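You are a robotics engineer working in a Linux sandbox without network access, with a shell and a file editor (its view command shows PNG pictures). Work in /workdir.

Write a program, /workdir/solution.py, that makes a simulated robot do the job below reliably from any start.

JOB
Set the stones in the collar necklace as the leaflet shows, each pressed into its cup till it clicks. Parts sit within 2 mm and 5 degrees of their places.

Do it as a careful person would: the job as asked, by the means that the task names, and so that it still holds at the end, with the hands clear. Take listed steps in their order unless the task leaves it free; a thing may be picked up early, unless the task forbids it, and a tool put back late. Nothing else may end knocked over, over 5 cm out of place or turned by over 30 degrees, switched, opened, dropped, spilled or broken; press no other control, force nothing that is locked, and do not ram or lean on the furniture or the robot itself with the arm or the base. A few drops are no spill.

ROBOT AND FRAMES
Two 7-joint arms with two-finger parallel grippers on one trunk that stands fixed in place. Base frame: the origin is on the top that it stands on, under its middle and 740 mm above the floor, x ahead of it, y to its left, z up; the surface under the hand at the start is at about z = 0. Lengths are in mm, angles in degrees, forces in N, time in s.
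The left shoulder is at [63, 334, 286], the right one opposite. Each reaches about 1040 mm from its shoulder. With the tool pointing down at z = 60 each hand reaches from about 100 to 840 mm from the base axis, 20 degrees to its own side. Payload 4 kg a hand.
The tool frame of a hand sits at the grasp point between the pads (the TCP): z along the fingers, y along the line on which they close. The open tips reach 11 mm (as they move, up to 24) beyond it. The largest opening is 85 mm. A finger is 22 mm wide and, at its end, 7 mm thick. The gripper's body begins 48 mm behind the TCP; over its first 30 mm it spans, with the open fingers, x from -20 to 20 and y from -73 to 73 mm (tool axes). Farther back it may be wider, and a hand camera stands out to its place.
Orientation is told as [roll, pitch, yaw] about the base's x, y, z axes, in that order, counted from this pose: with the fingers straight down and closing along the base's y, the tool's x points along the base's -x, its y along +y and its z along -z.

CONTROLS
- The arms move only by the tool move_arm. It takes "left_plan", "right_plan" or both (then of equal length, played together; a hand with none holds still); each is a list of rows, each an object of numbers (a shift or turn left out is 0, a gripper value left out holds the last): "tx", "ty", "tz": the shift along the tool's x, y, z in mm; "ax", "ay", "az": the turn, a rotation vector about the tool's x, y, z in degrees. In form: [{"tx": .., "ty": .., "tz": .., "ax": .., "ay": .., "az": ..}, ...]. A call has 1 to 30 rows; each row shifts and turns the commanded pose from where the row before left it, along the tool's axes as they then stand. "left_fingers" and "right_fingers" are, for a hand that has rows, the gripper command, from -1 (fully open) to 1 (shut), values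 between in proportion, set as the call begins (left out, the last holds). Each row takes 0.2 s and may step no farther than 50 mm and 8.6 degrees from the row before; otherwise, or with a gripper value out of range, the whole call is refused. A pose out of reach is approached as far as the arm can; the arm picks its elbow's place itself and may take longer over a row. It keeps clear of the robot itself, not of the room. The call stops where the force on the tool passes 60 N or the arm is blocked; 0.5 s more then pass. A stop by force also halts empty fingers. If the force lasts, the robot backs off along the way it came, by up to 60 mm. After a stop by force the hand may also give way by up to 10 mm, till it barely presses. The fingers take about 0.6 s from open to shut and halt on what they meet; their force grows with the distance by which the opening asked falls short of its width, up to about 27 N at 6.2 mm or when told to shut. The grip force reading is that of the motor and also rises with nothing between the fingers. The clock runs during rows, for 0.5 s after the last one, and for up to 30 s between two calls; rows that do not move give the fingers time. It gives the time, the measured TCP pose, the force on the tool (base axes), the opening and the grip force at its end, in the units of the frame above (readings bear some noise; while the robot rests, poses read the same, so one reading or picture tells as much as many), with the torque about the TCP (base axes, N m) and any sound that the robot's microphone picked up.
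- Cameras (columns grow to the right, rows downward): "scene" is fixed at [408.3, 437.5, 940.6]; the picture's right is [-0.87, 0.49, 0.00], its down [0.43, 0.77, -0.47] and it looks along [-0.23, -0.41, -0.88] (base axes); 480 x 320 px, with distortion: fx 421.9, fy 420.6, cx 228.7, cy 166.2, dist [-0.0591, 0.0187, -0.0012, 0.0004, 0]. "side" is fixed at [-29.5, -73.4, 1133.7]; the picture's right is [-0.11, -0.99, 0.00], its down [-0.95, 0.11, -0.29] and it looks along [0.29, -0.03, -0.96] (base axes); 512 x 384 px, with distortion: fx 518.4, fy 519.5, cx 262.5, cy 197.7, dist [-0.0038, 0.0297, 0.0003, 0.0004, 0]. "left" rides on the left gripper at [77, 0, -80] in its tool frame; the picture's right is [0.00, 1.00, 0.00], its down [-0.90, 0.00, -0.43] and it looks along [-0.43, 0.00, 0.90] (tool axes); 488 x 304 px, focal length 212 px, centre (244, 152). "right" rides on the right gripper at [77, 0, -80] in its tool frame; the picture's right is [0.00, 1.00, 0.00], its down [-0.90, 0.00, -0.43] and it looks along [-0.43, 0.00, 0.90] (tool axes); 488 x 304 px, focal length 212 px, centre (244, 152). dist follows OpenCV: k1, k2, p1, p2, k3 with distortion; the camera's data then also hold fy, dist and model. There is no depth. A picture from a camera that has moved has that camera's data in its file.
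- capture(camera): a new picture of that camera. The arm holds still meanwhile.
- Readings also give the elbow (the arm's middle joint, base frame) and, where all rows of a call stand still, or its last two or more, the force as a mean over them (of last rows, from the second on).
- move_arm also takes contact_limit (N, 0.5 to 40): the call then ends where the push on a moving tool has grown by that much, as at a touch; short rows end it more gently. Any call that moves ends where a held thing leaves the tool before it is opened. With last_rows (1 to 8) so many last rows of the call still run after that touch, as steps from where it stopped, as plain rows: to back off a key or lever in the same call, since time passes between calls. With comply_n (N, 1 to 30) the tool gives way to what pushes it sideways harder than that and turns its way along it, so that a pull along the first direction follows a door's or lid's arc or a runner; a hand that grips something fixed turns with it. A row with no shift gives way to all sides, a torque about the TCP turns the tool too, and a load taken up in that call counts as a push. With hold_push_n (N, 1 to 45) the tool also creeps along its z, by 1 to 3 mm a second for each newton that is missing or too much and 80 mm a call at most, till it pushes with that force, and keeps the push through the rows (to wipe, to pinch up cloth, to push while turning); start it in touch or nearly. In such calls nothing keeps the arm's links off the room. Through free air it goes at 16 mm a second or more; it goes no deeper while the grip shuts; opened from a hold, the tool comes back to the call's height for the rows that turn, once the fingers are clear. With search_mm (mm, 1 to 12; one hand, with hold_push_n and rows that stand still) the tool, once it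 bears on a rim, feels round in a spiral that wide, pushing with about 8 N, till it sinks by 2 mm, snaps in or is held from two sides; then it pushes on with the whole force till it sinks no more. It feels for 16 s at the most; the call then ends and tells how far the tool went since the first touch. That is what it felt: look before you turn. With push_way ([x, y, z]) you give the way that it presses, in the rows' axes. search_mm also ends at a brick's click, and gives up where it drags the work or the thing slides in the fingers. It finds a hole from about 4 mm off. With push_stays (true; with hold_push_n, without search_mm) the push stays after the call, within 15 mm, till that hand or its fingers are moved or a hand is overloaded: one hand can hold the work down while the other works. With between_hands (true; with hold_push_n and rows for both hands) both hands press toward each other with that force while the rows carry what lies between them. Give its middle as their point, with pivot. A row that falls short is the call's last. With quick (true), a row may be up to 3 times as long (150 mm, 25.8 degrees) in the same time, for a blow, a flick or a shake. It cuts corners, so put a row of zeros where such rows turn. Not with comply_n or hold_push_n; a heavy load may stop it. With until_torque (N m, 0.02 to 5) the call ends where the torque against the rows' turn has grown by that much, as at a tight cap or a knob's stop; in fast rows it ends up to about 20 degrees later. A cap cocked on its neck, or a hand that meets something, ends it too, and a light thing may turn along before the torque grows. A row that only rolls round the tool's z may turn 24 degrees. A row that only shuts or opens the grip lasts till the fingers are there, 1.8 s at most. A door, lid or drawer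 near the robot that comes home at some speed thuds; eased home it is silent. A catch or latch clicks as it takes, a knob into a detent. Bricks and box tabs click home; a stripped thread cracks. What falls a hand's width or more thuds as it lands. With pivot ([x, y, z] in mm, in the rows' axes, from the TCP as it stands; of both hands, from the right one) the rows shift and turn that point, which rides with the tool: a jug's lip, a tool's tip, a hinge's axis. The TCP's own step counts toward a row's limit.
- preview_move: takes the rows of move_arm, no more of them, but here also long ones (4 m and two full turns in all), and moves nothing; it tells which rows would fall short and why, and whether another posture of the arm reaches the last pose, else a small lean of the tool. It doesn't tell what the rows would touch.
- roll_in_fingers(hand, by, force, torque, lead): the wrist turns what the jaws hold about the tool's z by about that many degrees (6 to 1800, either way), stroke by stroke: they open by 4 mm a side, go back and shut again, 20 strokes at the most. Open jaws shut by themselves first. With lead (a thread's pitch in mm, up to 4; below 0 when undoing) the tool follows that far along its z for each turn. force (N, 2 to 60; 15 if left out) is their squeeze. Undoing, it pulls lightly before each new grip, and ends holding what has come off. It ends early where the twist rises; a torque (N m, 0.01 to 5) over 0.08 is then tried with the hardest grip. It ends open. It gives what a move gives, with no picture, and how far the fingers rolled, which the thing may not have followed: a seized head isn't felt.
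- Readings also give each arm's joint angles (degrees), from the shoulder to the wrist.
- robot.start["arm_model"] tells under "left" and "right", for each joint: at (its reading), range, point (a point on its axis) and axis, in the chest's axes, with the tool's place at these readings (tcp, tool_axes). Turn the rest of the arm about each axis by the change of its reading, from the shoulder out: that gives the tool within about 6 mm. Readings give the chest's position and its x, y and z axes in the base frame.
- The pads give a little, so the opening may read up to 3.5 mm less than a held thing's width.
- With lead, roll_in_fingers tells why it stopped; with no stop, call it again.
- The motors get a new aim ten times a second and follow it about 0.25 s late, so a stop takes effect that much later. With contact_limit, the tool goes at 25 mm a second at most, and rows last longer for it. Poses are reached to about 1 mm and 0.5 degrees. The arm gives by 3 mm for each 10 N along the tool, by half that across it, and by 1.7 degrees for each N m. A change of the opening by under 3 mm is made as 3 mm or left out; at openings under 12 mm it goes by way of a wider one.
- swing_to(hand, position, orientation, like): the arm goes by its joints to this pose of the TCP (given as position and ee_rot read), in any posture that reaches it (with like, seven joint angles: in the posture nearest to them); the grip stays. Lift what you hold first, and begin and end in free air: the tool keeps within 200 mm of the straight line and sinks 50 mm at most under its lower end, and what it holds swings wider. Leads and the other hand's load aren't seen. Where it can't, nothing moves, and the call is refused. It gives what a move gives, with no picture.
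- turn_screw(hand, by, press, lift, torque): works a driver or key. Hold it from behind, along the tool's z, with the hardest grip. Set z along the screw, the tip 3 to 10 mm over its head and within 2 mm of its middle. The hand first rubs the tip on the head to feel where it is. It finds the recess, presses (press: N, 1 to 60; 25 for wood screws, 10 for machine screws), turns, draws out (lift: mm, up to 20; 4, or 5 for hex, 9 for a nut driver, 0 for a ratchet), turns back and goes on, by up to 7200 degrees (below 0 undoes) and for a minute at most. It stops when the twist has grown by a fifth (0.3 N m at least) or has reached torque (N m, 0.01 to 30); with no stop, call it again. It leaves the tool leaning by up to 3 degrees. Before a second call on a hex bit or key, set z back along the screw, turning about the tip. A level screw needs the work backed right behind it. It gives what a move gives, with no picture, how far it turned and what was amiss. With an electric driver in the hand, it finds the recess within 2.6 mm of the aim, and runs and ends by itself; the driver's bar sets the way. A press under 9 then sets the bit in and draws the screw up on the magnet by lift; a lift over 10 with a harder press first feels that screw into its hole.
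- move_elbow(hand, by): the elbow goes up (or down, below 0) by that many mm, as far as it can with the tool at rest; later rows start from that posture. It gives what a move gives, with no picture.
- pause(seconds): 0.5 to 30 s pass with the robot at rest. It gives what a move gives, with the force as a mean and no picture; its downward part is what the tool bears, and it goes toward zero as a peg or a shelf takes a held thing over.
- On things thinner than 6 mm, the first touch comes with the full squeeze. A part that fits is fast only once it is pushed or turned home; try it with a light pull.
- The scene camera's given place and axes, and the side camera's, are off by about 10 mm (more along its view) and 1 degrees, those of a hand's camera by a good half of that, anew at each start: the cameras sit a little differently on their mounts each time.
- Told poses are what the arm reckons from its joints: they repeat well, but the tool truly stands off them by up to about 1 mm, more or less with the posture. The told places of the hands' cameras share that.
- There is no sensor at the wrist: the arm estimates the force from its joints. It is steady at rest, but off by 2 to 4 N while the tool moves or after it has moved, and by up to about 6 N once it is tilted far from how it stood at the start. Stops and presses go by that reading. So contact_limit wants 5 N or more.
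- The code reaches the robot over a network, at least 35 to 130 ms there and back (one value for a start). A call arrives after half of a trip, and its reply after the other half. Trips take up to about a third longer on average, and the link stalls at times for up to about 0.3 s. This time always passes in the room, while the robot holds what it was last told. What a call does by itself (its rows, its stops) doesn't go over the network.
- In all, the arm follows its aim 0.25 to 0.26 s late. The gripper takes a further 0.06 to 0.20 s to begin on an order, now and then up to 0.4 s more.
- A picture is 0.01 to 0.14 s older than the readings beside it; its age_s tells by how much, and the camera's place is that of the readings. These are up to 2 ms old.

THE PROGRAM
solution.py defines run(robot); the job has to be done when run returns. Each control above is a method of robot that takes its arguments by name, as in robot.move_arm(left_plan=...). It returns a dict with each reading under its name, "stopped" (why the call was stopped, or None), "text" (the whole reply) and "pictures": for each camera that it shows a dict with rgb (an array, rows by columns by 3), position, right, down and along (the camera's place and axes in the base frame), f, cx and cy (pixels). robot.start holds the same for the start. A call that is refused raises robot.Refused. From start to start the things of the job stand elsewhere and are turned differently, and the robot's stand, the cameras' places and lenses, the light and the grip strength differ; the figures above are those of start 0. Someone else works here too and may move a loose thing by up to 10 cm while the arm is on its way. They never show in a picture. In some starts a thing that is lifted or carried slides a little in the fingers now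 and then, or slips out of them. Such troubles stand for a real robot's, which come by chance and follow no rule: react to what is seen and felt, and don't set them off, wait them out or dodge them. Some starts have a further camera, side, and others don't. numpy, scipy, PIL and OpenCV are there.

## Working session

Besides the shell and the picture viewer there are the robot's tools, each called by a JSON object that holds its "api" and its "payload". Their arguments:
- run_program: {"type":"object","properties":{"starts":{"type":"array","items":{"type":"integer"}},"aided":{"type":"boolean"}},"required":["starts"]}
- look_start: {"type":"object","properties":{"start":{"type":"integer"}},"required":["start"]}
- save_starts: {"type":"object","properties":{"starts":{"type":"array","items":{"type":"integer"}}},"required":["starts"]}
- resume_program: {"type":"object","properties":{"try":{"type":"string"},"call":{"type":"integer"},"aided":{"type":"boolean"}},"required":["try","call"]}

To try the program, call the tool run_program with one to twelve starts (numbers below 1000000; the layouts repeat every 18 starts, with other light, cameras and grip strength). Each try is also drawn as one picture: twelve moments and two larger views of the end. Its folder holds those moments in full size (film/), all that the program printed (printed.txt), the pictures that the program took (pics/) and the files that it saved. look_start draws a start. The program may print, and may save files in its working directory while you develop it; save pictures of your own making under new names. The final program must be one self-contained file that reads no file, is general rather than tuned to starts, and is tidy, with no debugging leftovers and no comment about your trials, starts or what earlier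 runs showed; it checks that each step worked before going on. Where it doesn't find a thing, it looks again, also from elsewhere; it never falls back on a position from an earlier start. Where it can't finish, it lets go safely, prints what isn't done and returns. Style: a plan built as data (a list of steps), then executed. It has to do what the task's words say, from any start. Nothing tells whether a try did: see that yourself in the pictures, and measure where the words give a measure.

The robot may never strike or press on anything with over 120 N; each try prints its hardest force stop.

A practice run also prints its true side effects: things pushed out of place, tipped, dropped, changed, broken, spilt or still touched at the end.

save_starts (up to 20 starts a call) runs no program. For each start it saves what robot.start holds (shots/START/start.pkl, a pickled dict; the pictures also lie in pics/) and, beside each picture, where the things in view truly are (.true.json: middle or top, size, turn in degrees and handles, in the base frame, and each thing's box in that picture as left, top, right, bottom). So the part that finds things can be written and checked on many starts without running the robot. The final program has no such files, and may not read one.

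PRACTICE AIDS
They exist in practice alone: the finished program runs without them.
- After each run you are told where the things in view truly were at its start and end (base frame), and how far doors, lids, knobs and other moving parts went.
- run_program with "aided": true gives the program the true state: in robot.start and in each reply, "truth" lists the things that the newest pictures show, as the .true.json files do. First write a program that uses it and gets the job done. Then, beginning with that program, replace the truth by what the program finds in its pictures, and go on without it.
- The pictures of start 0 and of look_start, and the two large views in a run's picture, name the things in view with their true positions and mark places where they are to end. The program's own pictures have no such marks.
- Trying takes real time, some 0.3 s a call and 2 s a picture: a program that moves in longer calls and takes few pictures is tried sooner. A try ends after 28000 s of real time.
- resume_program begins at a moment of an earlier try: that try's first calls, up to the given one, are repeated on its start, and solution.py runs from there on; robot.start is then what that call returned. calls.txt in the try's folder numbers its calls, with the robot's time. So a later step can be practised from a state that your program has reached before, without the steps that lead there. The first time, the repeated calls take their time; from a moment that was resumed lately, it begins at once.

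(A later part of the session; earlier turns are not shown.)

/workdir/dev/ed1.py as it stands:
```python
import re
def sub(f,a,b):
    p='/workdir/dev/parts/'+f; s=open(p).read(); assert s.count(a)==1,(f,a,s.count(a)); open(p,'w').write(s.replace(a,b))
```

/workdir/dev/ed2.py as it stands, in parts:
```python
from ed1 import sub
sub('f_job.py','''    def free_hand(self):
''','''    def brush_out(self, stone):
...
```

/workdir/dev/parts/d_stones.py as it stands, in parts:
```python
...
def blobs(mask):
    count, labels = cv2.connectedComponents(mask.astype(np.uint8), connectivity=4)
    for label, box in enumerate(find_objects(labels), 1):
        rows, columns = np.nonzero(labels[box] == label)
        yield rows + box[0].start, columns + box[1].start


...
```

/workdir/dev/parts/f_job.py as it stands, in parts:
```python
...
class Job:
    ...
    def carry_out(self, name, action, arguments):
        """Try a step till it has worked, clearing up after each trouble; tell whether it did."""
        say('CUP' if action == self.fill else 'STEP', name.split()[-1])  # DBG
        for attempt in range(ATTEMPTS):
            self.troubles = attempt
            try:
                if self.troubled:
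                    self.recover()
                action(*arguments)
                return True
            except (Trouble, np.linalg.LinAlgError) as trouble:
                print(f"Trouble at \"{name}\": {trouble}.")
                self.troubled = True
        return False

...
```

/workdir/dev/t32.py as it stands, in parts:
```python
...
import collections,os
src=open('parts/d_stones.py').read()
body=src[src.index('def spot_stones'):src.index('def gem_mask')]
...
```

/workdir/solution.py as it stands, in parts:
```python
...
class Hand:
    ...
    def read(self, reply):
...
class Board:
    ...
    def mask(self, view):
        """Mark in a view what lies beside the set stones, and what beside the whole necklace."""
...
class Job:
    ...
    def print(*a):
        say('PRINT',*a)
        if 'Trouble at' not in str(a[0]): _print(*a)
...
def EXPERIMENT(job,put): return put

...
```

```bash
cd /workdir; cp -r dev/parts dev/parts_034; grep -c DROP runs/034*/dbg.txt; cat runs/034*/dbg.txt | grep "PRINT" | sed 's/^#[0-9]* PRINT Trouble at "[^"]*": //; s/row [0-9]*/row N/' | sort | uniq -c | sort -rn; grep -h "HEARD\|press again" runs/034*/dbg.txt | sed 's/^#[0-9]* *//' | sort | uniq -c; grep -c "plan rescue" runs/034*/dbg.txt; grep -h "real time" runs/034*/dbg.txt | cut -c1-60
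```

```text
runs/034_start110/dbg.txt:11
runs/034_start111/dbg.txt:14
runs/034_start112/dbg.txt:14
runs/034_start113/dbg.txt:9
runs/034_start114/dbg.txt:14
runs/034_start115/dbg.txt:11
runs/034_start116/dbg.txt:14
runs/034_start117/dbg.txt:13
runs/034_start118/dbg.txt:14
runs/034_start119/dbg.txt:14
runs/034_start120/dbg.txt:13
runs/034_start121/dbg.txt:13
    154 dropped on purpose.
      8 the stone doesn't lie as it did.
      4 stopped in row N (right hand): the held thing left the tool; the commanded pose is now the measured one.
      3 the stone can't be measured well.
      2 a finger came down on something.
      1 stopped in row N (left hand): the held thing left the tool; the commanded pose is now the measured one.
      1 stopped in row N (left hand): the arm was blocked; the commanded pose is now the measured one.
      1 stopped in row N (left hand): the arm was blocked (arm near the robot's body); the commanded pose is now the measured one.
      1 #982 PRINT All stones are set.
      1 #965 PRINT All stones are set.
      1 #934 PRINT All stones are set.
      1 #933 PRINT All stones are set.
      1 #923 PRINT All stones are set.
      1 #888 PRINT All stones are set.
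      1 #874 PRINT All stones are set.
      1 #865 PRINT All stones are set.
      1 #851 PRINT All stones are set.
      1 #806 PRINT All stones are set.
      1 #750 PRINT All stones are set.
      1 #1015 PRINT All stones are set.
runs/034_start110/dbg.txt:9
runs/034_start111/dbg.txt:8
runs/034_start112/dbg.txt:6
runs/034_start113/dbg.txt:5
runs/034_start114/dbg.txt:7
runs/034_start115/dbg.txt:4
runs/034_start116/dbg.txt:9
runs/034_start117/dbg.txt:6
runs/034_start118/dbg.txt:6
runs/034_start119/dbg.txt:9
runs/034_start120/dbg.txt:5
runs/034_start121/dbg.txt:6
#888 real time 3121.09 cpu 126.18 ((move_arm 528 2505) (capt
#851 real time 2928.28 cpu 106.38 ((move_arm 511 2387) (capt
#874 real time 2842.59 cpu 113.21 ((move_arm 523 2285) (capt
#806 real time 2791.63 cpu 89.49 ((move_arm 485 2293) (captu
#1015 real time 3564.53 cpu 155.89 ((move_arm 595 2820) (cap
#750 real time 2563.51 cpu 68.94 ((move_arm 453 2122) (captu
#865 real time 2990.11 cpu 121.05 ((move_arm 517 2416) (capt
#965 real time 3156.32 cpu 138.06 ((move_arm 571 2535) (capt
#982 real time 3559.49 cpu 149.35 ((move_arm 580 2846) (capt
#923 real time 3071.94 cpu 136.45 ((move_arm 553 2444) (capt
#934 real time 3326.28 cpu 113.75 ((move_arm 552 2752) (capt
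#933 real time 3053.79 cpu 117.72 ((move_arm 547 2464) (capt
```

```bash
cd /workdir/dev; python - <<'E'
from ed1 import sub
sub('f_job.py','''            except (Trouble, np.linalg.LinAlgError) as trouble:
''','''            except (Trouble, ValueError) as trouble:    # the fit to a poor picture may have no solution
''')
E
./build.sh final; cd ..; python - <<'E'
import ast,re,collections
src=open('solution.py').read(); t=ast.parse(src)
print('long lines',[(i+1,len(l)) for i,l in enumerate(src.splitlines()) if len(l)>120])
print('dbg',re.findall(r'DBG|say\(|truth|pickle|open\(|EXPERIMENT|VIEWS|LOG\b',src))
words=collections.Counter(re.findall(r'[A-Za-z_]\w*',src))
defs=set()
for n in ast.walk(t):
    if isinstance(n,(ast.FunctionDef,ast.ClassDef)): defs.add(n.name)
    if isinstance(n,ast.Name) and isinstance(n.ctx,ast.Store): defs.add(n.id)
    if isinstance(n,ast.Attribute) and isinstance(n.ctx,ast.Store): defs.add(n.attr)
    if isinstance(n,ast.alias): defs.add((n.asname or n.name).split('.')[0])
    if isinstance(n,ast.arg): defs.add(n.arg)
print('used once',[d for d in defs if words[d]<2])
# unused locals
for f in ast.walk(t):
    if isinstance(f,ast.FunctionDef):
        st={n.id for n in ast.walk(f) if isinstance(n,ast.Name) and isinstance(n.ctx,ast.Store)}|{a.arg for a in f.args.args}
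        ld={n.id for n in ast.walk(f) if isinstance(n,ast.Name) and isinstance(n.ctx,ast.Load)}
        u=st-ld-{'_','self'}
        if u: print(f.name,u)
print(re.findall(r'\n\n\n\n+',src), src[-200:])
import importlib.util
s=importlib.util.spec_from_file_location('s','solution.py'); m=importlib.util.module_from_spec(s); import sys; sys.modules['s']=m; s.loader.exec_module(m); print('imports ok')
E
grep -n "#" solution.py | grep -v "# ----" | cut -c1-150 | head -90
```

```text
1893 solution.py
long lines []
dbg []
used once ['__matmul__', 'run', '__call__']
blobs {'count'}
[]   steps.pop(0)
    job.troubled = False
    job.carry_out("clear the hand", job.finish, ())
    print("Not done: " + "; ".join(name for name, _, _ in steps) + "." if steps else "All stones are set.")

imports ok
19:# The leaflet and the parts
22:# The leaflet's steps: (step, kind of stone, its cup's place along and across the necklace's axis,
23:# from the middle of the neck ring).
35:SEATED_Z, HOME_Z = 25.3, 24.0         # a stone's underside, loose in its cup and snapped in
36:MAT_BOX = (-79.5, 197.3, -348.3, 348.3)   # extents along and across the necklace's axis
38:RIM_WIDTH = 1.95                      # from a stone's outline to the outside of its cup
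39:NECK_RING = (-2.5, 60.5)              # its middle along the axis, and its radius
44:# The parts of the robot that stand on the table, as (x, y, radius, top).
53:# The outlines of the stones as they sit in the necklace, counterclockwise.
67:# Rings of a stone's crown as (scale of the outline, height above the underside).
77:# Geometry
189:# Hands and their cameras
196:FULL_STEP, GENTLE_STEP = 45.0, 21.0     # the length of a row, with the hand empty and with a stone
198:SIDEWAYS_GIVE = 0.4     # how far the arm yields to a sideways push, in mm per N
291:        self.mount = np.zeros(6)    # the camera's shift and turn from where it is told to be
292:        self.bias = np.zeros(3)     # told position less true position
293:        self.white = np.ones(3)     # the colour that this camera gives to the grey mat
295:        self.snapped = False        # a stone was heard to snap in, and not to pop out since
296:        self.pops = []              # where stones were heard to come loose since the cups were looked at
298:        self.aim = self.told        # the commanded pose, a mean over so many readings
485:# Seeing the necklace
496:    place: np.ndarray       # in the necklace's frame, at the height of the rim
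531:        self.lost = False       # a cup wasn't where it was expected
627:        flat[::2, ::2] += 0.3       # a grain that keeps blank parts from matching
662:    fit = np.zeros(3)       # shift along and across, and swelling by glare
713:# Seeing the stones
716:MIDDLE = np.array([0.0, 0.0, 5.2])      # a stone's centre of mass
718:# Weights of red, green and blue that make a gem stand out from mat, wood and gold, and its hue.
724:WOOD_BLUE = -0.25       # the table's blue chroma in the light that makes the mat grey
750:        self.rests = {}     # the orientations in which it can lie on a level surface
765:    kind: str               # None while only its gold has been seen
767:    pose: Pose = None       # known once it has been measured from close by
771:    in_the_way: bool = False    # it keeps the fingers from a neighbour
887:    warmth = np.clip(WOOD_BLUE - floor_blue, 0, 0.15)       # of sunlight, beyond the wood's own
931:                if kind == "pearl":     # its lower side mirrors the floor's colour
968:        result = np.where(weights > 0, result * weights, np.maximum(result, 0))     # where hidden, it may go on
971:        swelling = np.clip(result.sum(axis=2) / (weights.sum(axis=1) + 2), -0.7, 0.7)     # by blur
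1092:# Planning grips and ways
1095:# The hand behind its fingers as balls (x, y, z, radius) in the tool frame; the last is the camera.
1102:PICK_SLACK, PUT_SLACK = 8.0, 5.0        # how much wider than the stone the fingers open
1104:TIP_CLEARANCE = {"set": 2.3, "turn": 0.3, "shift": 0.9}     # over the stone's lowest point
1127:        if wanted is None or not wanted.on_pad:     # else the grips are fitted to the necklace itself
1197:    held: Pose          # the stone in the tool's frame
1198:    pitch: float        # of the tool at letting go
1203:    cup: Cup = None     # None if it goes to a spare place
1247:        if aim == "turn":       # a stone that is left on its side should lie low
1285:        # By how much the part between the pads is narrower than the whole, should the hand be a little off.
1293:            cost += (stone.failures > 1) * np.cos(np.radians(2 * yaw + 137 * stone.failures))    # try other sides
1389:# Doing the job
1393:FAIR_FIT = 0.6          # the largest misfit at which it is known how a stone lies
1395:# Where to try for the cup's opening, along and across the fingers' width.
1406:        self.stones = []        # the loose stones that have been seen
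1407:        self.carried = None     # the stone in the fingers, with its transfer
1408:        self.begun = False      # whether a stone has been handled
1409:        self.troubled = False   # whether there is something to clear up
1410:        self.troubles = 0       # how often the present step has failed
1431:    # Getting ready
1530:    # Finding stones
1582:        if stone.kind in kinds - {"pearl"}:     # glare on gold can pass for a pearl
1629:    # Moving stones
1665:            if stone.on_pad:    # the necklace hides too much of it in a slanting view
1736:            if hop is None:     # back to the middle of the lowest places
1795:    # The steps of the plan
1874:            except (Trouble, ValueError) as trouble:    # the fit to a poor picture may have no solution
```

```bash
cd /workdir/dev; python - <<'E'
from ed1 import sub
sub('d_stones.py','''    count, labels = cv2.connectedComponents(mask.astype(np.uint8), connectivity=4)
''','''    _, labels = cv2.connectedComponents(mask.astype(np.uint8), connectivity=4)
''')
E
./build.sh final; cp ../solution.py solution_035.py; cp -r parts parts_035
cat > verify.py <<'E'
"""verify.py: paste 'truly, at the end' lines on stdin"""
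import re,sys,numpy as np
L=[("pearl",69.3,29.2),("pearl",69.3,-29.2),("pearl",28.8,71.2),("pearl",28.8,-71.2),("round",75,0),("round",53.1,54.1),("round",53.1,-54.1),("oval",102,20.4),("oval",102,-20.4),("oval",58.4,87.6),("oval",58.4,-87.6),("square",86.8,58.2),("square",86.8,-58.2),("teardrop",167,0),("hexagon",131,0)]
SYM=dict(round=(0,30),oval=(90,180),square=(0,90),hexagon=(30,60),teardrop=(-90,360))
for line in sys.stdin:
    T=re.findall(r'(\w+) (?:stone|necklace) middle \[([-\d.]+), ([-\d.]+), ([-\d.]+)\], turned ([-\d.]+)',line)
    if not T: continue
    N=[t for t in T if t[0]=='collar'][0]; S=[t for t in T if t[0]!='collar']
    o=np.array([float(N[1])+58.4,float(N[2])]); dy=float(N[4])+90
    worst=0;wy=0;z=set();used=set()
    for k,x,y,zz,yaw in S:
        p=np.array([float(x),float(y)]); d,i=min((np.linalg.norm(o-[u,v]-p),i) for i,(kk,u,v) in enumerate(L) if kk==k)
        used.add(i); worst=max(worst,d); z.add(zz)
        if k in SYM: a,per=SYM[k]; wy=max(wy,abs((float(yaw)-dy-a+per/2)%per-per/2))
    print(line[:8],len(used),round(worst,1),wy,z)
E
```

```text
1893 solution.py
```

{"api": "run_program", "payload": {"starts": [130,131,132,133,134,135,136,137,138,139,140,141]}}

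```text
start 130: the program ran to its end; ended at 696 s after 512 calls; force stops 0; side effects: none; picture: runs/035_start130/film.png
truly, at the start (base frame, mm): pearl stone middle [226.0, 17.0, 16.0], turned -129.0 degrees; round stone middle [94.0, -232.0, 6.0], turned 128.0 degrees; pearl stone middle [190.0, 89.0, 7.0], turned 95.0 degrees; round stone middle [136.0, -268.0, 6.0], turned -137.0 degrees; pearl stone middle [144.0, 31.0, 6.0], turned 85.0 degrees; round stone middle [233.0, -429.0, 16.0], turned -31.0 degrees; pearl stone middle [248.0, 274.0, 6.0], turned 81.0 degrees; oval stone middle [158.0, -7.0, 6.0], turned 8.0 degrees; square stone middle [337.0, 231.0, 16.0], turned 139.0 degrees; oval stone middle [287.0, -377.0, 16.0], turned -124.0 degrees; oval stone middle [287.0, -429.0, 16.0], turned -131.0 degrees; square stone middle [228.0, 203.0, 16.0], turned 106.0 degrees; oval stone middle [233.0, -377.0, 16.0], turned -145.0 degrees; hexagon stone middle [337.0, 144.0, 16.0], turned 23.0 degrees; teardrop stone middle [288.0, -273.0, 16.0], turned -88.0 degrees; polishing cloth middle [368.0, -625.0, 18.0], its own corners [[276.0, -570.0, 11.0], [274.0, -638.0, 8.0], [445.0, -659.0, 1.0], [460.0, -559.0, 2.0]], 27% lying open
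truly, at the end (base frame, mm): pearl stone middle [336.0, -146.0, 30.0], turned -151.0 degrees; round stone middle [352.0, -171.0, 30.0], turned 60.0 degrees; pearl stone middle [377.0, -188.0, 30.0], turned -75.0 degrees; round stone middle [331.0, -117.0, 30.0], turned -60.0 degrees; pearl stone middle [337.0, -88.0, 30.0], turned 57.0 degrees; round stone middle [353.0, -63.0, 30.0], turned -90.0 degrees; pearl stone middle [377.0, -46.0, 30.0], turned 52.0 degrees; oval stone middle [304.0, -96.0, 30.0], turned -91.0 degrees; square stone middle [319.0, -58.0, 30.0], turned -180.0 degrees; oval stone middle [304.0, -137.0, 30.0], turned -89.0 degrees; oval stone middle [348.0, -29.0, 30.0], turned -91.0 degrees; square stone middle [319.0, -175.0, 30.0], turned 0.0 degrees; oval stone middle [347.0, -205.0, 30.0], turned 90.0 degrees; hexagon stone middle [275.0, -116.0, 30.0], turned -29.0 degrees; teardrop stone middle [239.0, -116.0, 30.0], turned -90.0 degrees; collar necklace middle [347.0, -117.0, 25.0], turned -90.0 degrees
Trouble at "step 2, set pearl": the stone doesn't lie as it did.
All stones are set.

start 131: the program ran to its end; ended at 748 s after 540 calls; force stops 0; side effects: none; picture: runs/035_start131/film.png
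truly, at the start (base frame, mm): pearl stone middle [179.0, 272.0, 6.0], turned 133.0 degrees; round stone middle [47.0, -245.0, 6.0], turned 92.0 degrees; pearl stone middle [217.0, 204.0, 16.0], turned -177.0 degrees; round stone middle [88.0, -232.0, 6.0], turned 140.0 degrees; pearl stone middle [139.0, 40.0, 6.0], turned 167.0 degrees; round stone middle [183.0, -429.0, 16.0], turned -31.0 degrees; pearl stone middle [252.0, 240.0, 6.0], turned -141.0 degrees; oval stone middle [89.0, 52.0, 6.0], turned 3.0 degrees; square stone middle [87.0, 123.0, 6.0], turned 118.0 degrees; oval stone middle [237.0, -377.0, 16.0], turned -124.0 degrees; oval stone middle [237.0, -429.0, 16.0], turned -131.0 degrees; square stone middle [144.0, 223.0, 6.0], turned 15.0 degrees; oval stone middle [183.0, -377.0, 16.0], turned -145.0 degrees; hexagon stone middle [200.0, 19.0, 16.0], turned -144.0 degrees; teardrop stone middle [238.0, -273.0, 16.0], turned -88.0 degrees; necklace leaflet middle [570.0, -7.0, 133.0], turned -87.0 degrees
truly, at the end (base frame, mm): pearl stone middle [323.0, -47.0, 30.0], turned 148.0 degrees; round stone middle [299.0, -173.0, 30.0], turned 90.0 degrees; pearl stone middle [283.0, -89.0, 30.0], turned 168.0 degrees; round stone middle [277.0, -119.0, 30.0], turned 0.0 degrees; pearl stone middle [283.0, -148.0, 30.0], turned 111.0 degrees; round stone middle [299.0, -64.0, 30.0], turned -60.0 degrees; pearl stone middle [324.0, -190.0, 30.0], turned 179.0 degrees; oval stone middle [250.0, -139.0, 30.0], turned -92.0 degrees; square stone middle [266.0, -177.0, 30.0], turned 90.0 degrees; oval stone middle [250.0, -98.0, 30.0], turned -88.0 degrees; oval stone middle [293.0, -31.0, 30.0], turned 89.0 degrees; square stone middle [265.0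, -60.0, 30.0], turned 0.0 degrees; oval stone middle [294.0, -206.0, 30.0], turned -90.0 degrees; hexagon stone middle [221.0, -119.0, 30.0], turned -89.0 degrees; teardrop stone middle [185.0, -119.0, 30.0], turned -89.0 degrees; collar necklace middle [294.0, -119.0, 25.0], turned -90.0 degrees
Trouble at "step 2, set pearl": stopped in row 7 (right hand): the held thing left the tool; the commanded pose is now the measured one.
All stones are set.

start 132: the program ran to its end; ended at 687 s after 509 calls; force stops 0; side effects: none; picture: runs/035_start132/film.png
truly, at the start (base frame, mm): pearl stone middle [221.0, 181.0, 16.0], turned -176.0 degrees; round stone middle [153.0, -303.0, 6.0], turned -63.0 degrees; pearl stone middle [139.0, 107.0, 6.0], turned 87.0 degrees; round stone middle [127.0, -255.0, 6.0], turned -45.0 degrees; pearl stone middle [298.0, 258.0, 6.0], turned -146.0 degrees; round stone middle [233.0, -429.0, 16.0], turned -31.0 degrees; pearl stone middle [170.0, 156.0, 6.0], turned -35.0 degrees; oval stone middle [157.0, 21.0, 6.0], turned 165.0 degrees; square stone middle [136.0, 258.0, 6.0], turned -152.0 degrees; oval stone middle [287.0, -377.0, 16.0], turned -124.0 degrees; oval stone middle [287.0, -429.0, 16.0], turned -131.0 degrees; square stone middle [149.0, 70.0, 6.0], turned -50.0 degrees; oval stone middle [233.0, -377.0, 16.0], turned -145.0 degrees; hexagon stone middle [196.0, 226.0, 11.0], turned 86.0 degrees; teardrop stone middle [288.0, -273.0, 16.0], turned -88.0 degrees; necklace leaflet middle [614.0, -151.0, 133.0], turned -89.0 degrees
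truly, at the end (base frame, mm): pearl stone middle [374.0, -189.0, 30.0], turned 142.0 degrees; round stone middle [350.0, -172.0, 30.0], turned -92.0 degrees; pearl stone middle [334.0, -147.0, 30.0], turned 17.0 degrees; round stone middle [328.0, -117.0, 30.0], turned 180.0 degrees; pearl stone middle [374.0, -46.0, 30.0], turned -164.0 degrees; round stone middle [350.0, -63.0, 30.0], turned -91.0 degrees; pearl stone middle [334.0, -88.0, 30.0], turned -86.0 degrees; oval stone middle [301.0, -138.0, 30.0], turned 91.0 degrees; square stone middle [316.0, -59.0, 30.0], turned 180.0 degrees; oval stone middle [301.0, -97.0, 30.0], turned -91.0 degrees; oval stone middle [345.0, -30.0, 30.0], turned -91.0 degrees; square stone middle [316.0, -176.0, 30.0], turned -90.0 degrees; oval stone middle [344.0, -205.0, 30.0], turned 89.0 degrees; hexagon stone middle [272.0, -117.0, 30.0], turned 91.0 degrees; teardrop stone middle [236.0, -117.0, 30.0], turned -90.0 degrees; collar necklace middle [345.0, -117.0, 25.0], turned -90.0 degrees
All stones are set.

start 133: the program ran to its end; ended at 659 s after 489 calls; force stops 0; side effects: none; picture: runs/035_start133/film.png
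truly, at the start (base frame, mm): pearl stone middle [169.0, 83.0, 6.0], turned -156.0 degrees; round stone middle [166.0, -264.0, 6.0], turned -128.0 degrees; pearl stone middle [137.0, 119.0, 6.0], turned 14.0 degrees; round stone middle [258.0, -317.0, 16.0], turned 90.0 degrees; pearl stone middle [186.0, 164.0, 6.0], turned 173.0 degrees; round stone middle [233.0, -429.0, 16.0], turned -31.0 degrees; pearl stone middle [192.0, 298.0, 6.0], turned -114.0 degrees; oval stone middle [271.0, 228.0, 16.0], turned 34.0 degrees; square stone middle [324.0, 142.0, 16.0], turned 42.0 degrees; oval stone middle [287.0, -377.0, 16.0], turned -124.0 degrees; oval stone middle [287.0, -429.0, 16.0], turned -131.0 degrees; square stone middle [248.0, 181.0, 16.0], turned -7.0 degrees; oval stone middle [233.0, -377.0, 16.0], turned -145.0 degrees; hexagon stone middle [325.0, 216.0, 16.0], turned 94.0 degrees; teardrop stone middle [288.0, -273.0, 16.0], turned -88.0 degrees; polishing cloth middle [368.0, -625.0, 18.0], its own corners [[276.0, -570.0, 11.0], [274.0, -638.0, 8.0], [445.0, -659.0, 1.0], [460.0, -559.0, 2.0]], 27% lying open
truly, at the end (base frame, mm): pearl stone middle [335.0, -146.0, 30.0], turned 152.0 degrees; round stone middle [351.0, -171.0, 30.0], turned -90.0 degrees; pearl stone middle [335.0, -88.0, 30.0], turned -18.0 degrees; round stone middle [330.0, -117.0, 30.0], turned 90.0 degrees; pearl stone middle [376.0, -189.0, 30.0], turned 116.0 degrees; round stone middle [352.0, -63.0, 30.0], turned -89.0 degrees; pearl stone middle [376.0, -46.0, 30.0], turned -162.0 degrees; oval stone middle [346.0, -205.0, 30.0], turned 90.0 degrees; square stone middle [318.0, -175.0, 30.0], turned 90.0 degrees; oval stone middle [303.0, -138.0, 30.0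], turned -89.0 degrees; oval stone middle [347.0, -30.0, 30.0], turned -91.0 degrees; square stone middle [318.0, -59.0, 30.0], turned 0.0 degrees; oval stone middle [303.0, -97.0, 30.0], turned 90.0 degrees; hexagon stone middle [274.0, -117.0, 30.0], turned 29.0 degrees; teardrop stone middle [238.0, -117.0, 30.0], turned -91.0 degrees; collar necklace middle [346.0, -117.0, 25.0], turned -90.0 degrees
Trouble at "step 6, set hexagon": stopped in row 9 (left hand): the held thing left the tool; the commanded pose is now the measured one.
All stones are set.

start 134: the program ran to its end; ended at 741 s after 529 calls; force stops 0; side effects: none; picture: runs/035_start134/film.png
truly, at the start (base frame, mm): pearl stone middle [196.0, 271.0, 7.0], turned -9.0 degrees; round stone middle [169.0, -321.0, 6.0], turned -174.0 degrees; pearl stone middle [334.0, 129.0, 16.0], turned 168.0 degrees; round stone middle [88.0, -247.0, 6.0], turned 78.0 degrees; pearl stone middle [258.0, 273.0, 6.0], turned 33.0 degrees; round stone middle [233.0, -429.0, 16.0], turned -31.0 degrees; pearl stone middle [151.0, 238.0, 6.0], turned 11.0 degrees; oval stone middle [278.0, 229.0, 16.0], turned 35.0 degrees; square stone middle [277.0, 21.0, 16.0], turned -130.0 degrees; oval stone middle [287.0, -377.0, 16.0], turned -124.0 degrees; oval stone middle [287.0, -429.0, 16.0], turned -131.0 degrees; square stone middle [159.0, 96.0, 6.0], turned 167.0 degrees; oval stone middle [233.0, -377.0, 16.0], turned -145.0 degrees; hexagon stone middle [222.0, 283.0, 6.0], turned 9.0 degrees; teardrop stone middle [288.0, -273.0, 16.0], turned -88.0 degrees; necklace leaflet middle [614.0, -90.0, 133.0], turned -85.0 degrees
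truly, at the end (base frame, mm): pearl stone middle [375.0, -47.0, 30.0], turned -26.0 degrees; round stone middle [329.0, -119.0, 30.0], turned 120.0 degrees; pearl stone middle [334.0, -148.0, 30.0], turned 150.0 degrees; round stone middle [351.0, -173.0, 30.0], turned 120.0 degrees; pearl stone middle [375.0, -190.0, 30.0], turned 0.0 degrees; round stone middle [350.0, -64.0, 30.0], turned -89.0 degrees; pearl stone middle [334.0, -89.0, 30.0], turned -21.0 degrees; oval stone middle [346.0, -206.0, 30.0], turned 92.0 degrees; square stone middle [317.0, -177.0, 30.0], turned -180.0 degrees; oval stone middle [302.0, -139.0, 30.0], turned -89.0 degrees; oval stone middle [345.0, -31.0, 30.0], turned -90.0 degrees; square stone middle [317.0, -60.0, 30.0], turned -179.0 degrees; oval stone middle [301.0, -98.0, 30.0], turned 91.0 degrees; hexagon stone middle [273.0, -119.0, 30.0], turned -90.0 degrees; teardrop stone middle [236.0, -119.0, 30.0], turned -90.0 degrees; collar necklace middle [345.0, -119.0, 25.0], turned -90.0 degrees
All stones are set.

start 135: the program ran to its end; ended at 812 s after 613 calls; force stops 0; side effects: none; picture: runs/035_start135/film.png
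truly, at the start (base frame, mm): pearl stone middle [236.0, 25.0, 16.0], turned -166.0 degrees; round stone middle [126.0, -289.0, 6.0], turned -53.0 degrees; pearl stone middle [268.0, 53.0, 16.0], turned -176.0 degrees; round stone middle [261.0, -336.0, 16.0], turned -154.0 degrees; pearl stone middle [141.0, 251.0, 6.0], turned 53.0 degrees; round stone middle [233.0, -429.0, 16.0], turned -31.0 degrees; pearl stone middle [303.0, 198.0, 16.0], turned -83.0 degrees; oval stone middle [160.0, 124.0, 6.0], turned -101.0 degrees; square stone middle [234.0, 202.0, 16.0], turned -106.0 degrees; oval stone middle [287.0, -377.0, 16.0], turned -124.0 degrees; oval stone middle [287.0, -429.0, 16.0], turned -131.0 degrees; square stone middle [279.0, 297.0, 6.0], turned 131.0 degrees; oval stone middle [233.0, -377.0, 16.0], turned -145.0 degrees; hexagon stone middle [216.0, 103.0, 16.0], turned 101.0 degrees; teardrop stone middle [288.0, -273.0, 16.0], turned -88.0 degrees; polishing cloth middle [368.0, -625.0, 18.0], its own corners [[276.0, -570.0, 11.0], [274.0, -638.0, 8.0], [445.0, -659.0, 1.0], [460.0, -559.0, 2.0]], 27% lying open
truly, at the end (base frame, mm): pearl stone middle [335.0, -148.0, 30.0], turned 151.0 degrees; round stone middle [351.0, -173.0, 30.0], turned -89.0 degrees; pearl stone middle [335.0, -89.0, 30.0], turned 151.0 degrees; round stone middle [329.0, -119.0, 30.0], turned -150.0 degrees; pearl stone middle [375.0, -47.0, 30.0], turned -3.0 degrees; round stone middle [351.0, -64.0, 30.0], turned -90.0 degrees; pearl stone middle [376.0, -190.0, 30.0], turned -127.0 degrees; oval stone middle [345.0, -31.0, 30.0], turned -90.0 degrees; square stone middle [318.0, -177.0, 30.0], turned -90.0 degrees; oval stone middle [302.0, -139.0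, 30.0], turned -88.0 degrees; oval stone middle [346.0, -206.0, 30.0], turned 91.0 degrees; square stone middle [317.0, -60.0, 30.0], turned -179.0 degrees; oval stone middle [302.0, -98.0, 30.0], turned 92.0 degrees; hexagon stone middle [273.0, -119.0, 30.0], turned 90.0 degrees; teardrop stone middle [237.0, -119.0, 30.0], turned -90.0 degrees; collar necklace middle [346.0, -119.0, 25.0], turned -90.0 degrees
Trouble at "step 2, set pearl": stopped in row 24 (right hand): the held thing left the tool; the commanded pose is now the measured one.
Trouble at "step 4, set oval": the stone doesn't lie as it did.
Trouble at "step 4, set oval": the stone didn't snap in and was taken out.
All stones are set.

start 136: the program ran to its end; ended at 750 s after 514 calls; force stops 0; side effects: none; picture: runs/035_start136/film.png
truly, at the start (base frame, mm): pearl stone middle [293.0, 268.0, 6.0], turned 139.0 degrees; round stone middle [81.0, -256.0, 6.0], turned -146.0 degrees; pearl stone middle [151.0, 242.0, 6.0], turned 8.0 degrees; round stone middle [157.0, -333.0, 6.0], turned -114.0 degrees; pearl stone middle [269.0, 229.0, 16.0], turned 35.0 degrees; round stone middle [233.0, -429.0, 16.0], turned -31.0 degrees; pearl stone middle [169.0, 72.0, 7.0], turned -85.0 degrees; oval stone middle [135.0, 63.0, 6.0], turned 19.0 degrees; square stone middle [193.0, 272.0, 6.0], turned -4.0 degrees; oval stone middle [287.0, -377.0, 16.0], turned -124.0 degrees; oval stone middle [287.0, -429.0, 16.0], turned -131.0 degrees; square stone middle [324.0, 186.0, 16.0], turned -86.0 degrees; oval stone middle [233.0, -377.0, 16.0], turned -145.0 degrees; hexagon stone middle [160.0, 149.0, 6.0], turned 30.0 degrees; teardrop stone middle [288.0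, -273.0, 16.0], turned -88.0 degrees; necklace leaflet middle [631.0, -12.0, 133.0], turned -89.0 degrees
truly, at the end (base frame, mm): pearl stone middle [373.0, -190.0, 30.0], turned 111.0 degrees; round stone middle [349.0, -173.0, 30.0], turned -148.0 degrees; pearl stone middle [373.0, -47.0, 30.0], turned -23.0 degrees; round stone middle [327.0, -118.0, 30.0], turned 120.0 degrees; pearl stone middle [332.0, -89.0, 30.0], turned 4.0 degrees; round stone middle [349.0, -64.0, 30.0], turned -90.0 degrees; pearl stone middle [333.0, -148.0, 30.0], turned -83.0 degrees; oval stone middle [344.0, -206.0, 30.0], turned 90.0 degrees; square stone middle [315.0, -60.0, 30.0], turned -90.0 degrees; oval stone middle [300.0, -139.0, 30.0], turned -89.0 degrees; oval stone middle [343.0, -31.0, 30.0], turned -92.0 degrees; square stone middle [315.0, -177.0, 30.0], turned 180.0 degrees; oval stone middle [300.0, -98.0, 30.0], turned 91.0 degrees; hexagon stone middle [271.0, -119.0, 30.0], turned -30.0 degrees; teardrop stone middle [235.0, -119.0, 30.0], turned -90.0 degrees; collar necklace middle [344.0, -118.0, 25.0], turned -90.0 degrees
All stones are set.

start 137: the program ran to its end; ended at 730 s after 495 calls; force stops 0; side effects: none; picture: runs/035_start137/film.png
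truly, at the start (base frame, mm): pearl stone middle [133.0, 149.0, 6.0], turned 89.0 degrees; round stone middle [278.0, -324.0, 16.0], turned 67.0 degrees; pearl stone middle [152.0, -10.0, 6.0], turned 154.0 degrees; round stone middle [150.0, -281.0, 6.0], turned -49.0 degrees; pearl stone middle [246.0, 56.0, 16.0], turned 25.0 degrees; round stone middle [233.0, -429.0, 16.0], turned -31.0 degrees; pearl stone middle [156.0, 33.0, 6.0], turned 129.0 degrees; oval stone middle [171.0, 164.0, 6.0], turned 31.0 degrees; square stone middle [163.0, 273.0, 6.0], turned -61.0 degrees; oval stone middle [287.0, -377.0, 16.0], turned -124.0 degrees; oval stone middle [287.0, -429.0, 16.0], turned -131.0 degrees; square stone middle [167.0, 84.0, 6.0], turned -53.0 degrees; oval stone middle [233.0, -377.0, 16.0], turned -145.0 degrees; hexagon stone middle [266.0, 256.0, 6.0], turned -13.0 degrees; teardrop stone middle [288.0, -273.0, 16.0], turned -88.0 degrees; polishing cloth middle [368.0, -625.0, 18.0], its own corners [[276.0, -570.0, 11.0], [274.0, -638.0, 8.0], [445.0, -659.0, 1.0], [460.0, -559.0, 2.0]], 27% lying open
truly, at the end (base frame, mm): pearl stone middle [374.0, -49.0, 30.0], turned 45.0 degrees; round stone middle [328.0, -120.0, 30.0], turned 90.0 degrees; pearl stone middle [334.0, -149.0, 30.0], turned 167.0 degrees; round stone middle [350.0, -174.0, 30.0], turned -90.0 degrees; pearl stone middle [333.0, -91.0, 30.0], turned 23.0 degrees; round stone middle [350.0, -66.0, 30.0], turned -90.0 degrees; pearl stone middle [374.0, -191.0, 30.0], turned 142.0 degrees; oval stone middle [345.0, -208.0, 30.0], turned -90.0 degrees; square stone middle [316.0, -62.0, 30.0], turned -90.0 degrees; oval stone middle [301.0, -140.0, 30.0], turned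 -90.0 degrees; oval stone middle [344.0, -32.0, 30.0], turned -91.0 degrees; square stone middle [316.0, -178.0, 30.0], turned -90.0 degrees; oval stone middle [301.0, -100.0, 30.0], turned 91.0 degrees; hexagon stone middle [272.0, -120.0, 30.0], turned -91.0 degrees; teardrop stone middle [236.0, -120.0, 30.0], turned -90.0 degrees; collar necklace middle [344.0, -120.0, 25.0], turned -90.0 degrees
All stones are set.

start 138: the program ran to its end; ended at 595 s after 464 calls; force stops 0; side effects: none; picture: runs/035_start138/film.png
truly, at the start (base frame, mm): pearl stone middle [196.0, 274.0, 6.0], turned -10.0 degrees; round stone middle [183.0, -325.0, 16.0], turned -119.0 degrees; pearl stone middle [245.0, 276.0, 6.0], turned 121.0 degrees; round stone middle [117.0, -233.0, 6.0], turned 0.0 degrees; pearl stone middle [260.0, 129.0, 16.0], turned 52.0 degrees; round stone middle [183.0, -429.0, 16.0], turned -31.0 degrees; pearl stone middle [143.0, 291.0, 6.0], turned -58.0 degrees; oval stone middle [220.0, 29.0, 16.0], turned 51.0 degrees; square stone middle [186.0, 230.0, 16.0], turned 103.0 degrees; oval stone middle [237.0, -377.0, 16.0], turned -124.0 degrees; square stone middle [121.0, 69.0, 6.0], turned 106.0 degrees; oval stone middle [183.0, -377.0, 16.0], turned -145.0 degrees; hexagon stone middle [112.0, 21.0, 6.0], turned -143.0 degrees; teardrop stone middle [238.0, -273.0, 16.0], turned -88.0 degrees; necklace leaflet middle [563.0, -99.0, 133.0], turned -93.0 degrees; polishing cloth middle [318.0, -625.0, 18.0], its own corners [[226.0, -570.0, 11.0], [224.0, -638.0, 8.0], [395.0, -659.0, 1.0], [410.0, -559.0, 2.0]], 27% lying open
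truly, at the end (base frame, mm): pearl stone middle [324.0, -190.0, 30.0], turned -53.0 degrees; round stone middle [278.0, -119.0, 30.0], turned -92.0 degrees; pearl stone middle [283.0, -90.0, 30.0], turned 90.0 degrees; round stone middle [300.0, -173.0, 30.0], turned -91.0 degrees; pearl stone middle [283.0, -148.0, 30.0], turned 31.0 degrees; round stone middle [299.0, -65.0, 30.0], turned -60.0 degrees; pearl stone middle [324.0, -48.0, 30.0], turned -93.0 degrees; oval stone middle [251.0, -140.0, 30.0], turned 90.0 degrees; square stone middle [266.0, -61.0, 30.0], turned -1.0 degrees; oval stone middle [250.0, -99.0, 30.0], turned -91.0 degrees; oval stone middle [294.0, -32.0, 30.0], turned 89.0 degrees; square stone middle [266.0, -177.0, 30.0], turned 1.0 degrees; oval stone middle [294.0, -207.0, 30.0], turned -90.0 degrees; hexagon stone middle [222.0, -119.0, 30.0], turned -150.0 degrees; teardrop stone middle [185.0, -119.0, 30.0], turned -90.0 degrees; collar necklace middle [294.0, -119.0, 25.0], turned -90.0 degrees
All stones are set.

start 139: the program ran to its end; ended at 710 s after 530 calls; force stops 0; side effects: none; picture: runs/035_start139/film.png
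truly, at the start (base frame, mm): pearl stone middle [253.0, 260.0, 6.0], turned 5.0 degrees; round stone middle [179.0, -322.0, 6.0], turned -140.0 degrees; pearl stone middle [280.0, 132.0, 16.0], turned 52.0 degrees; round stone middle [147.0, -291.0, 6.0], turned -22.0 degrees; pearl stone middle [194.0, 64.0, 6.0], turned -176.0 degrees; round stone middle [233.0, -429.0, 16.0], turned -31.0 degrees; pearl stone middle [157.0, 121.0, 6.0], turned -129.0 degrees; oval stone middle [164.0, 252.0, 6.0], turned -124.0 degrees; square stone middle [212.0, 102.0, 16.0], turned 164.0 degrees; oval stone middle [287.0, -377.0, 16.0], turned -124.0 degrees; oval stone middle [287.0, -429.0, 16.0], turned -131.0 degrees; square stone middle [323.0, 285.0, 6.0], turned 108.0 degrees; oval stone middle [233.0, -377.0, 16.0], turned -145.0 degrees; hexagon stone middle [211.0, 251.0, 6.0], turned -84.0 degrees; teardrop stone middle [288.0, -273.0, 16.0], turned -88.0 degrees; necklace leaflet middle [623.0, -127.0, 133.0], turned -87.0 degrees
truly, at the end (base frame, mm): pearl stone middle [376.0, -47.0, 30.0], turned -31.0 degrees; round stone middle [351.0, -65.0, 30.0], turned 1.0 degrees; pearl stone middle [335.0, -90.0, 30.0], turned 37.0 degrees; round stone middle [330.0, -119.0, 30.0], turned 30.0 degrees; pearl stone middle [336.0, -148.0, 30.0], turned 154.0 degrees; round stone middle [352.0, -173.0, 30.0], turned 0.0 degrees; pearl stone middle [376.0, -190.0, 30.0], turned -177.0 degrees; oval stone middle [346.0, -31.0, 30.0], turned -90.0 degrees; square stone middle [318.0, -177.0, 30.0], turned -180.0 degrees; oval stone middle [303.0, -139.0, 30.0], turned -90.0 degrees; oval stone middle [347.0, -206.0, 30.0], turned -88.0 degrees; square stone middle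 [318.0, -61.0, 30.0], turned 91.0 degrees; oval stone middle [303.0, -99.0, 30.0], turned 92.0 degrees; hexagon stone middle [274.0, -119.0, 30.0], turned 31.0 degrees; teardrop stone middle [238.0, -119.0, 30.0], turned -89.0 degrees; collar necklace middle [346.0, -119.0, 25.0], turned -90.0 degrees
All stones are set.

start 140: the program ran to its end; ended at 712 s after 521 calls; force stops 0; side effects: none; picture: runs/035_start140/film.png
truly, at the start (base frame, mm): pearl stone middle [189.0, 30.0, 7.0], turned -95.0 degrees; round stone middle [133.0, -222.0, 6.0], turned 132.0 degrees; pearl stone middle [224.0, 129.0, 16.0], turned 71.0 degrees; round stone middle [264.0, -327.0, 16.0], turned -173.0 degrees; pearl stone middle [168.0, 223.0, 6.0], turned -139.0 degrees; round stone middle [233.0, -429.0, 16.0], turned -31.0 degrees; pearl stone middle [268.0, 83.0, 16.0], turned -176.0 degrees; oval stone middle [228.0, 292.0, 6.0], turned 169.0 degrees; square stone middle [265.0, 117.0, 16.0], turned -166.0 degrees; oval stone middle [287.0, -377.0, 16.0], turned -124.0 degrees; oval stone middle [287.0, -429.0, 16.0], turned -131.0 degrees; square stone middle [159.0, -2.0, 6.0], turned -150.0 degrees; oval stone middle [233.0, -377.0, 16.0], turned -145.0 degrees; hexagon stone middle [149.0, 149.0, 6.0], turned -87.0 degrees; teardrop stone middle [288.0, -273.0, 16.0], turned -88.0 degrees; polishing cloth middle [368.0, -625.0, 18.0], its own corners [[276.0, -570.0, 11.0], [274.0, -638.0, 8.0], [445.0, -659.0, 1.0], [460.0, -559.0, 2.0]], 27% lying open
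truly, at the end (base frame, mm): pearl stone middle [336.0, -150.0, 30.0], turned -73.0 degrees; round stone middle [330.0, -121.0, 30.0], turned -149.0 degrees; pearl stone middle [377.0, -191.0, 30.0], turned 37.0 degrees; round stone middle [353.0, -175.0, 30.0], turned -119.0 degrees; pearl stone middle [375.0, -49.0, 30.0], turned -165.0 degrees; round stone middle [351.0, -66.0, 30.0], turned -89.0 degrees; pearl stone middle [335.0, -91.0, 30.0], turned 171.0 degrees; oval stone middle [346.0, -33.0, 30.0], turned 90.0 degrees; square stone middle [318.0, -63.0, 30.0], turned -180.0 degrees; oval stone middle [303.0, -141.0, 30.0], turned -89.0 degrees; oval stone middle [348.0, -208.0, 30.0], turned -89.0 degrees; square stone middle [319.0, -179.0, 30.0], turned -179.0 degrees; oval stone middle [303.0, -101.0, 30.0], turned 92.0 degrees; hexagon stone middle [274.0, -121.0, 30.0], turned -149.0 degrees; teardrop stone middle [238.0, -122.0, 30.0], turned -89.0 degrees; collar necklace middle [347.0, -120.0, 25.0], turned -89.0 degrees
Trouble at "step 4, set oval": stopped in row 24 (right hand): the held thing left the tool; the commanded pose is now the measured one.
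All stones are set.

start 141: the program ran to its end; ended at 685 s after 507 calls; force stops 0; side effects: none; picture: runs/035_start141/film.png
truly, at the start (base frame, mm): pearl stone middle [130.0, 92.0, 6.0], turned 78.0 degrees; round stone middle [107.0, -241.0, 6.0], turned -33.0 degrees; pearl stone middle [122.0, 139.0, 6.0], turned 177.0 degrees; round stone middle [13.0, -241.0, 6.0], turned -164.0 degrees; pearl stone middle [191.0, 264.0, 7.0], turned 177.0 degrees; round stone middle [183.0, -429.0, 16.0], turned -31.0 degrees; pearl stone middle [120.0, 192.0, 6.0], turned -98.0 degrees; oval stone middle [157.0, 196.0, 16.0], turned -124.0 degrees; square stone middle [280.0, 111.0, 16.0], turned 5.0 degrees; oval stone middle [237.0, -377.0, 16.0], turned -124.0 degrees; oval stone middle [237.0, -429.0, 16.0], turned -131.0 degrees; square stone middle [230.0, 184.0, 16.0], turned 163.0 degrees; oval stone middle [183.0, -377.0, 16.0], turned -145.0 degrees; hexagon stone middle [269.0, 228.0, 16.0], turned 164.0 degrees; teardrop stone middle [238.0, -273.0, 16.0], turned -88.0 degrees; necklace leaflet middle [575.0, -230.0, 133.0], turned -89.0 degrees
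truly, at the end (base frame, mm): pearl stone middle [325.0, -47.0, 30.0], turned 136.0 degrees; round stone middle [279.0, -118.0, 30.0], turned 180.0 degrees; pearl stone middle [284.0, -147.0, 30.0], turned 147.0 degrees; round stone middle [301.0, -172.0, 30.0], turned -151.0 degrees; pearl stone middle [325.0, -189.0, 30.0], turned 151.0 degrees; round stone middle [300.0, -64.0, 30.0], turned -60.0 degrees; pearl stone middle [284.0, -89.0, 30.0], turned -142.0 degrees; oval stone middle [295.0, -205.0, 30.0], turned -89.0 degrees; square stone middle [267.0, -176.0, 30.0], turned -90.0 degrees; oval stone middle [252.0, -138.0, 30.0], turned 90.0 degrees; oval stone middle [295.0, -30.0, 30.0], turned 90.0 degrees; square stone middle [267.0, -60.0, 30.0], turned -180.0 degrees; oval stone middle [252.0, -98.0, 30.0], turned -90.0 degrees; hexagon stone middle [223.0, -118.0, 30.0], turned 149.0 degrees; teardrop stone middle [186.0, -118.0, 30.0], turned -90.0 degrees; collar necklace middle [295.0, -118.0, 25.0], turned -90.0 degrees
All stones are set.
```

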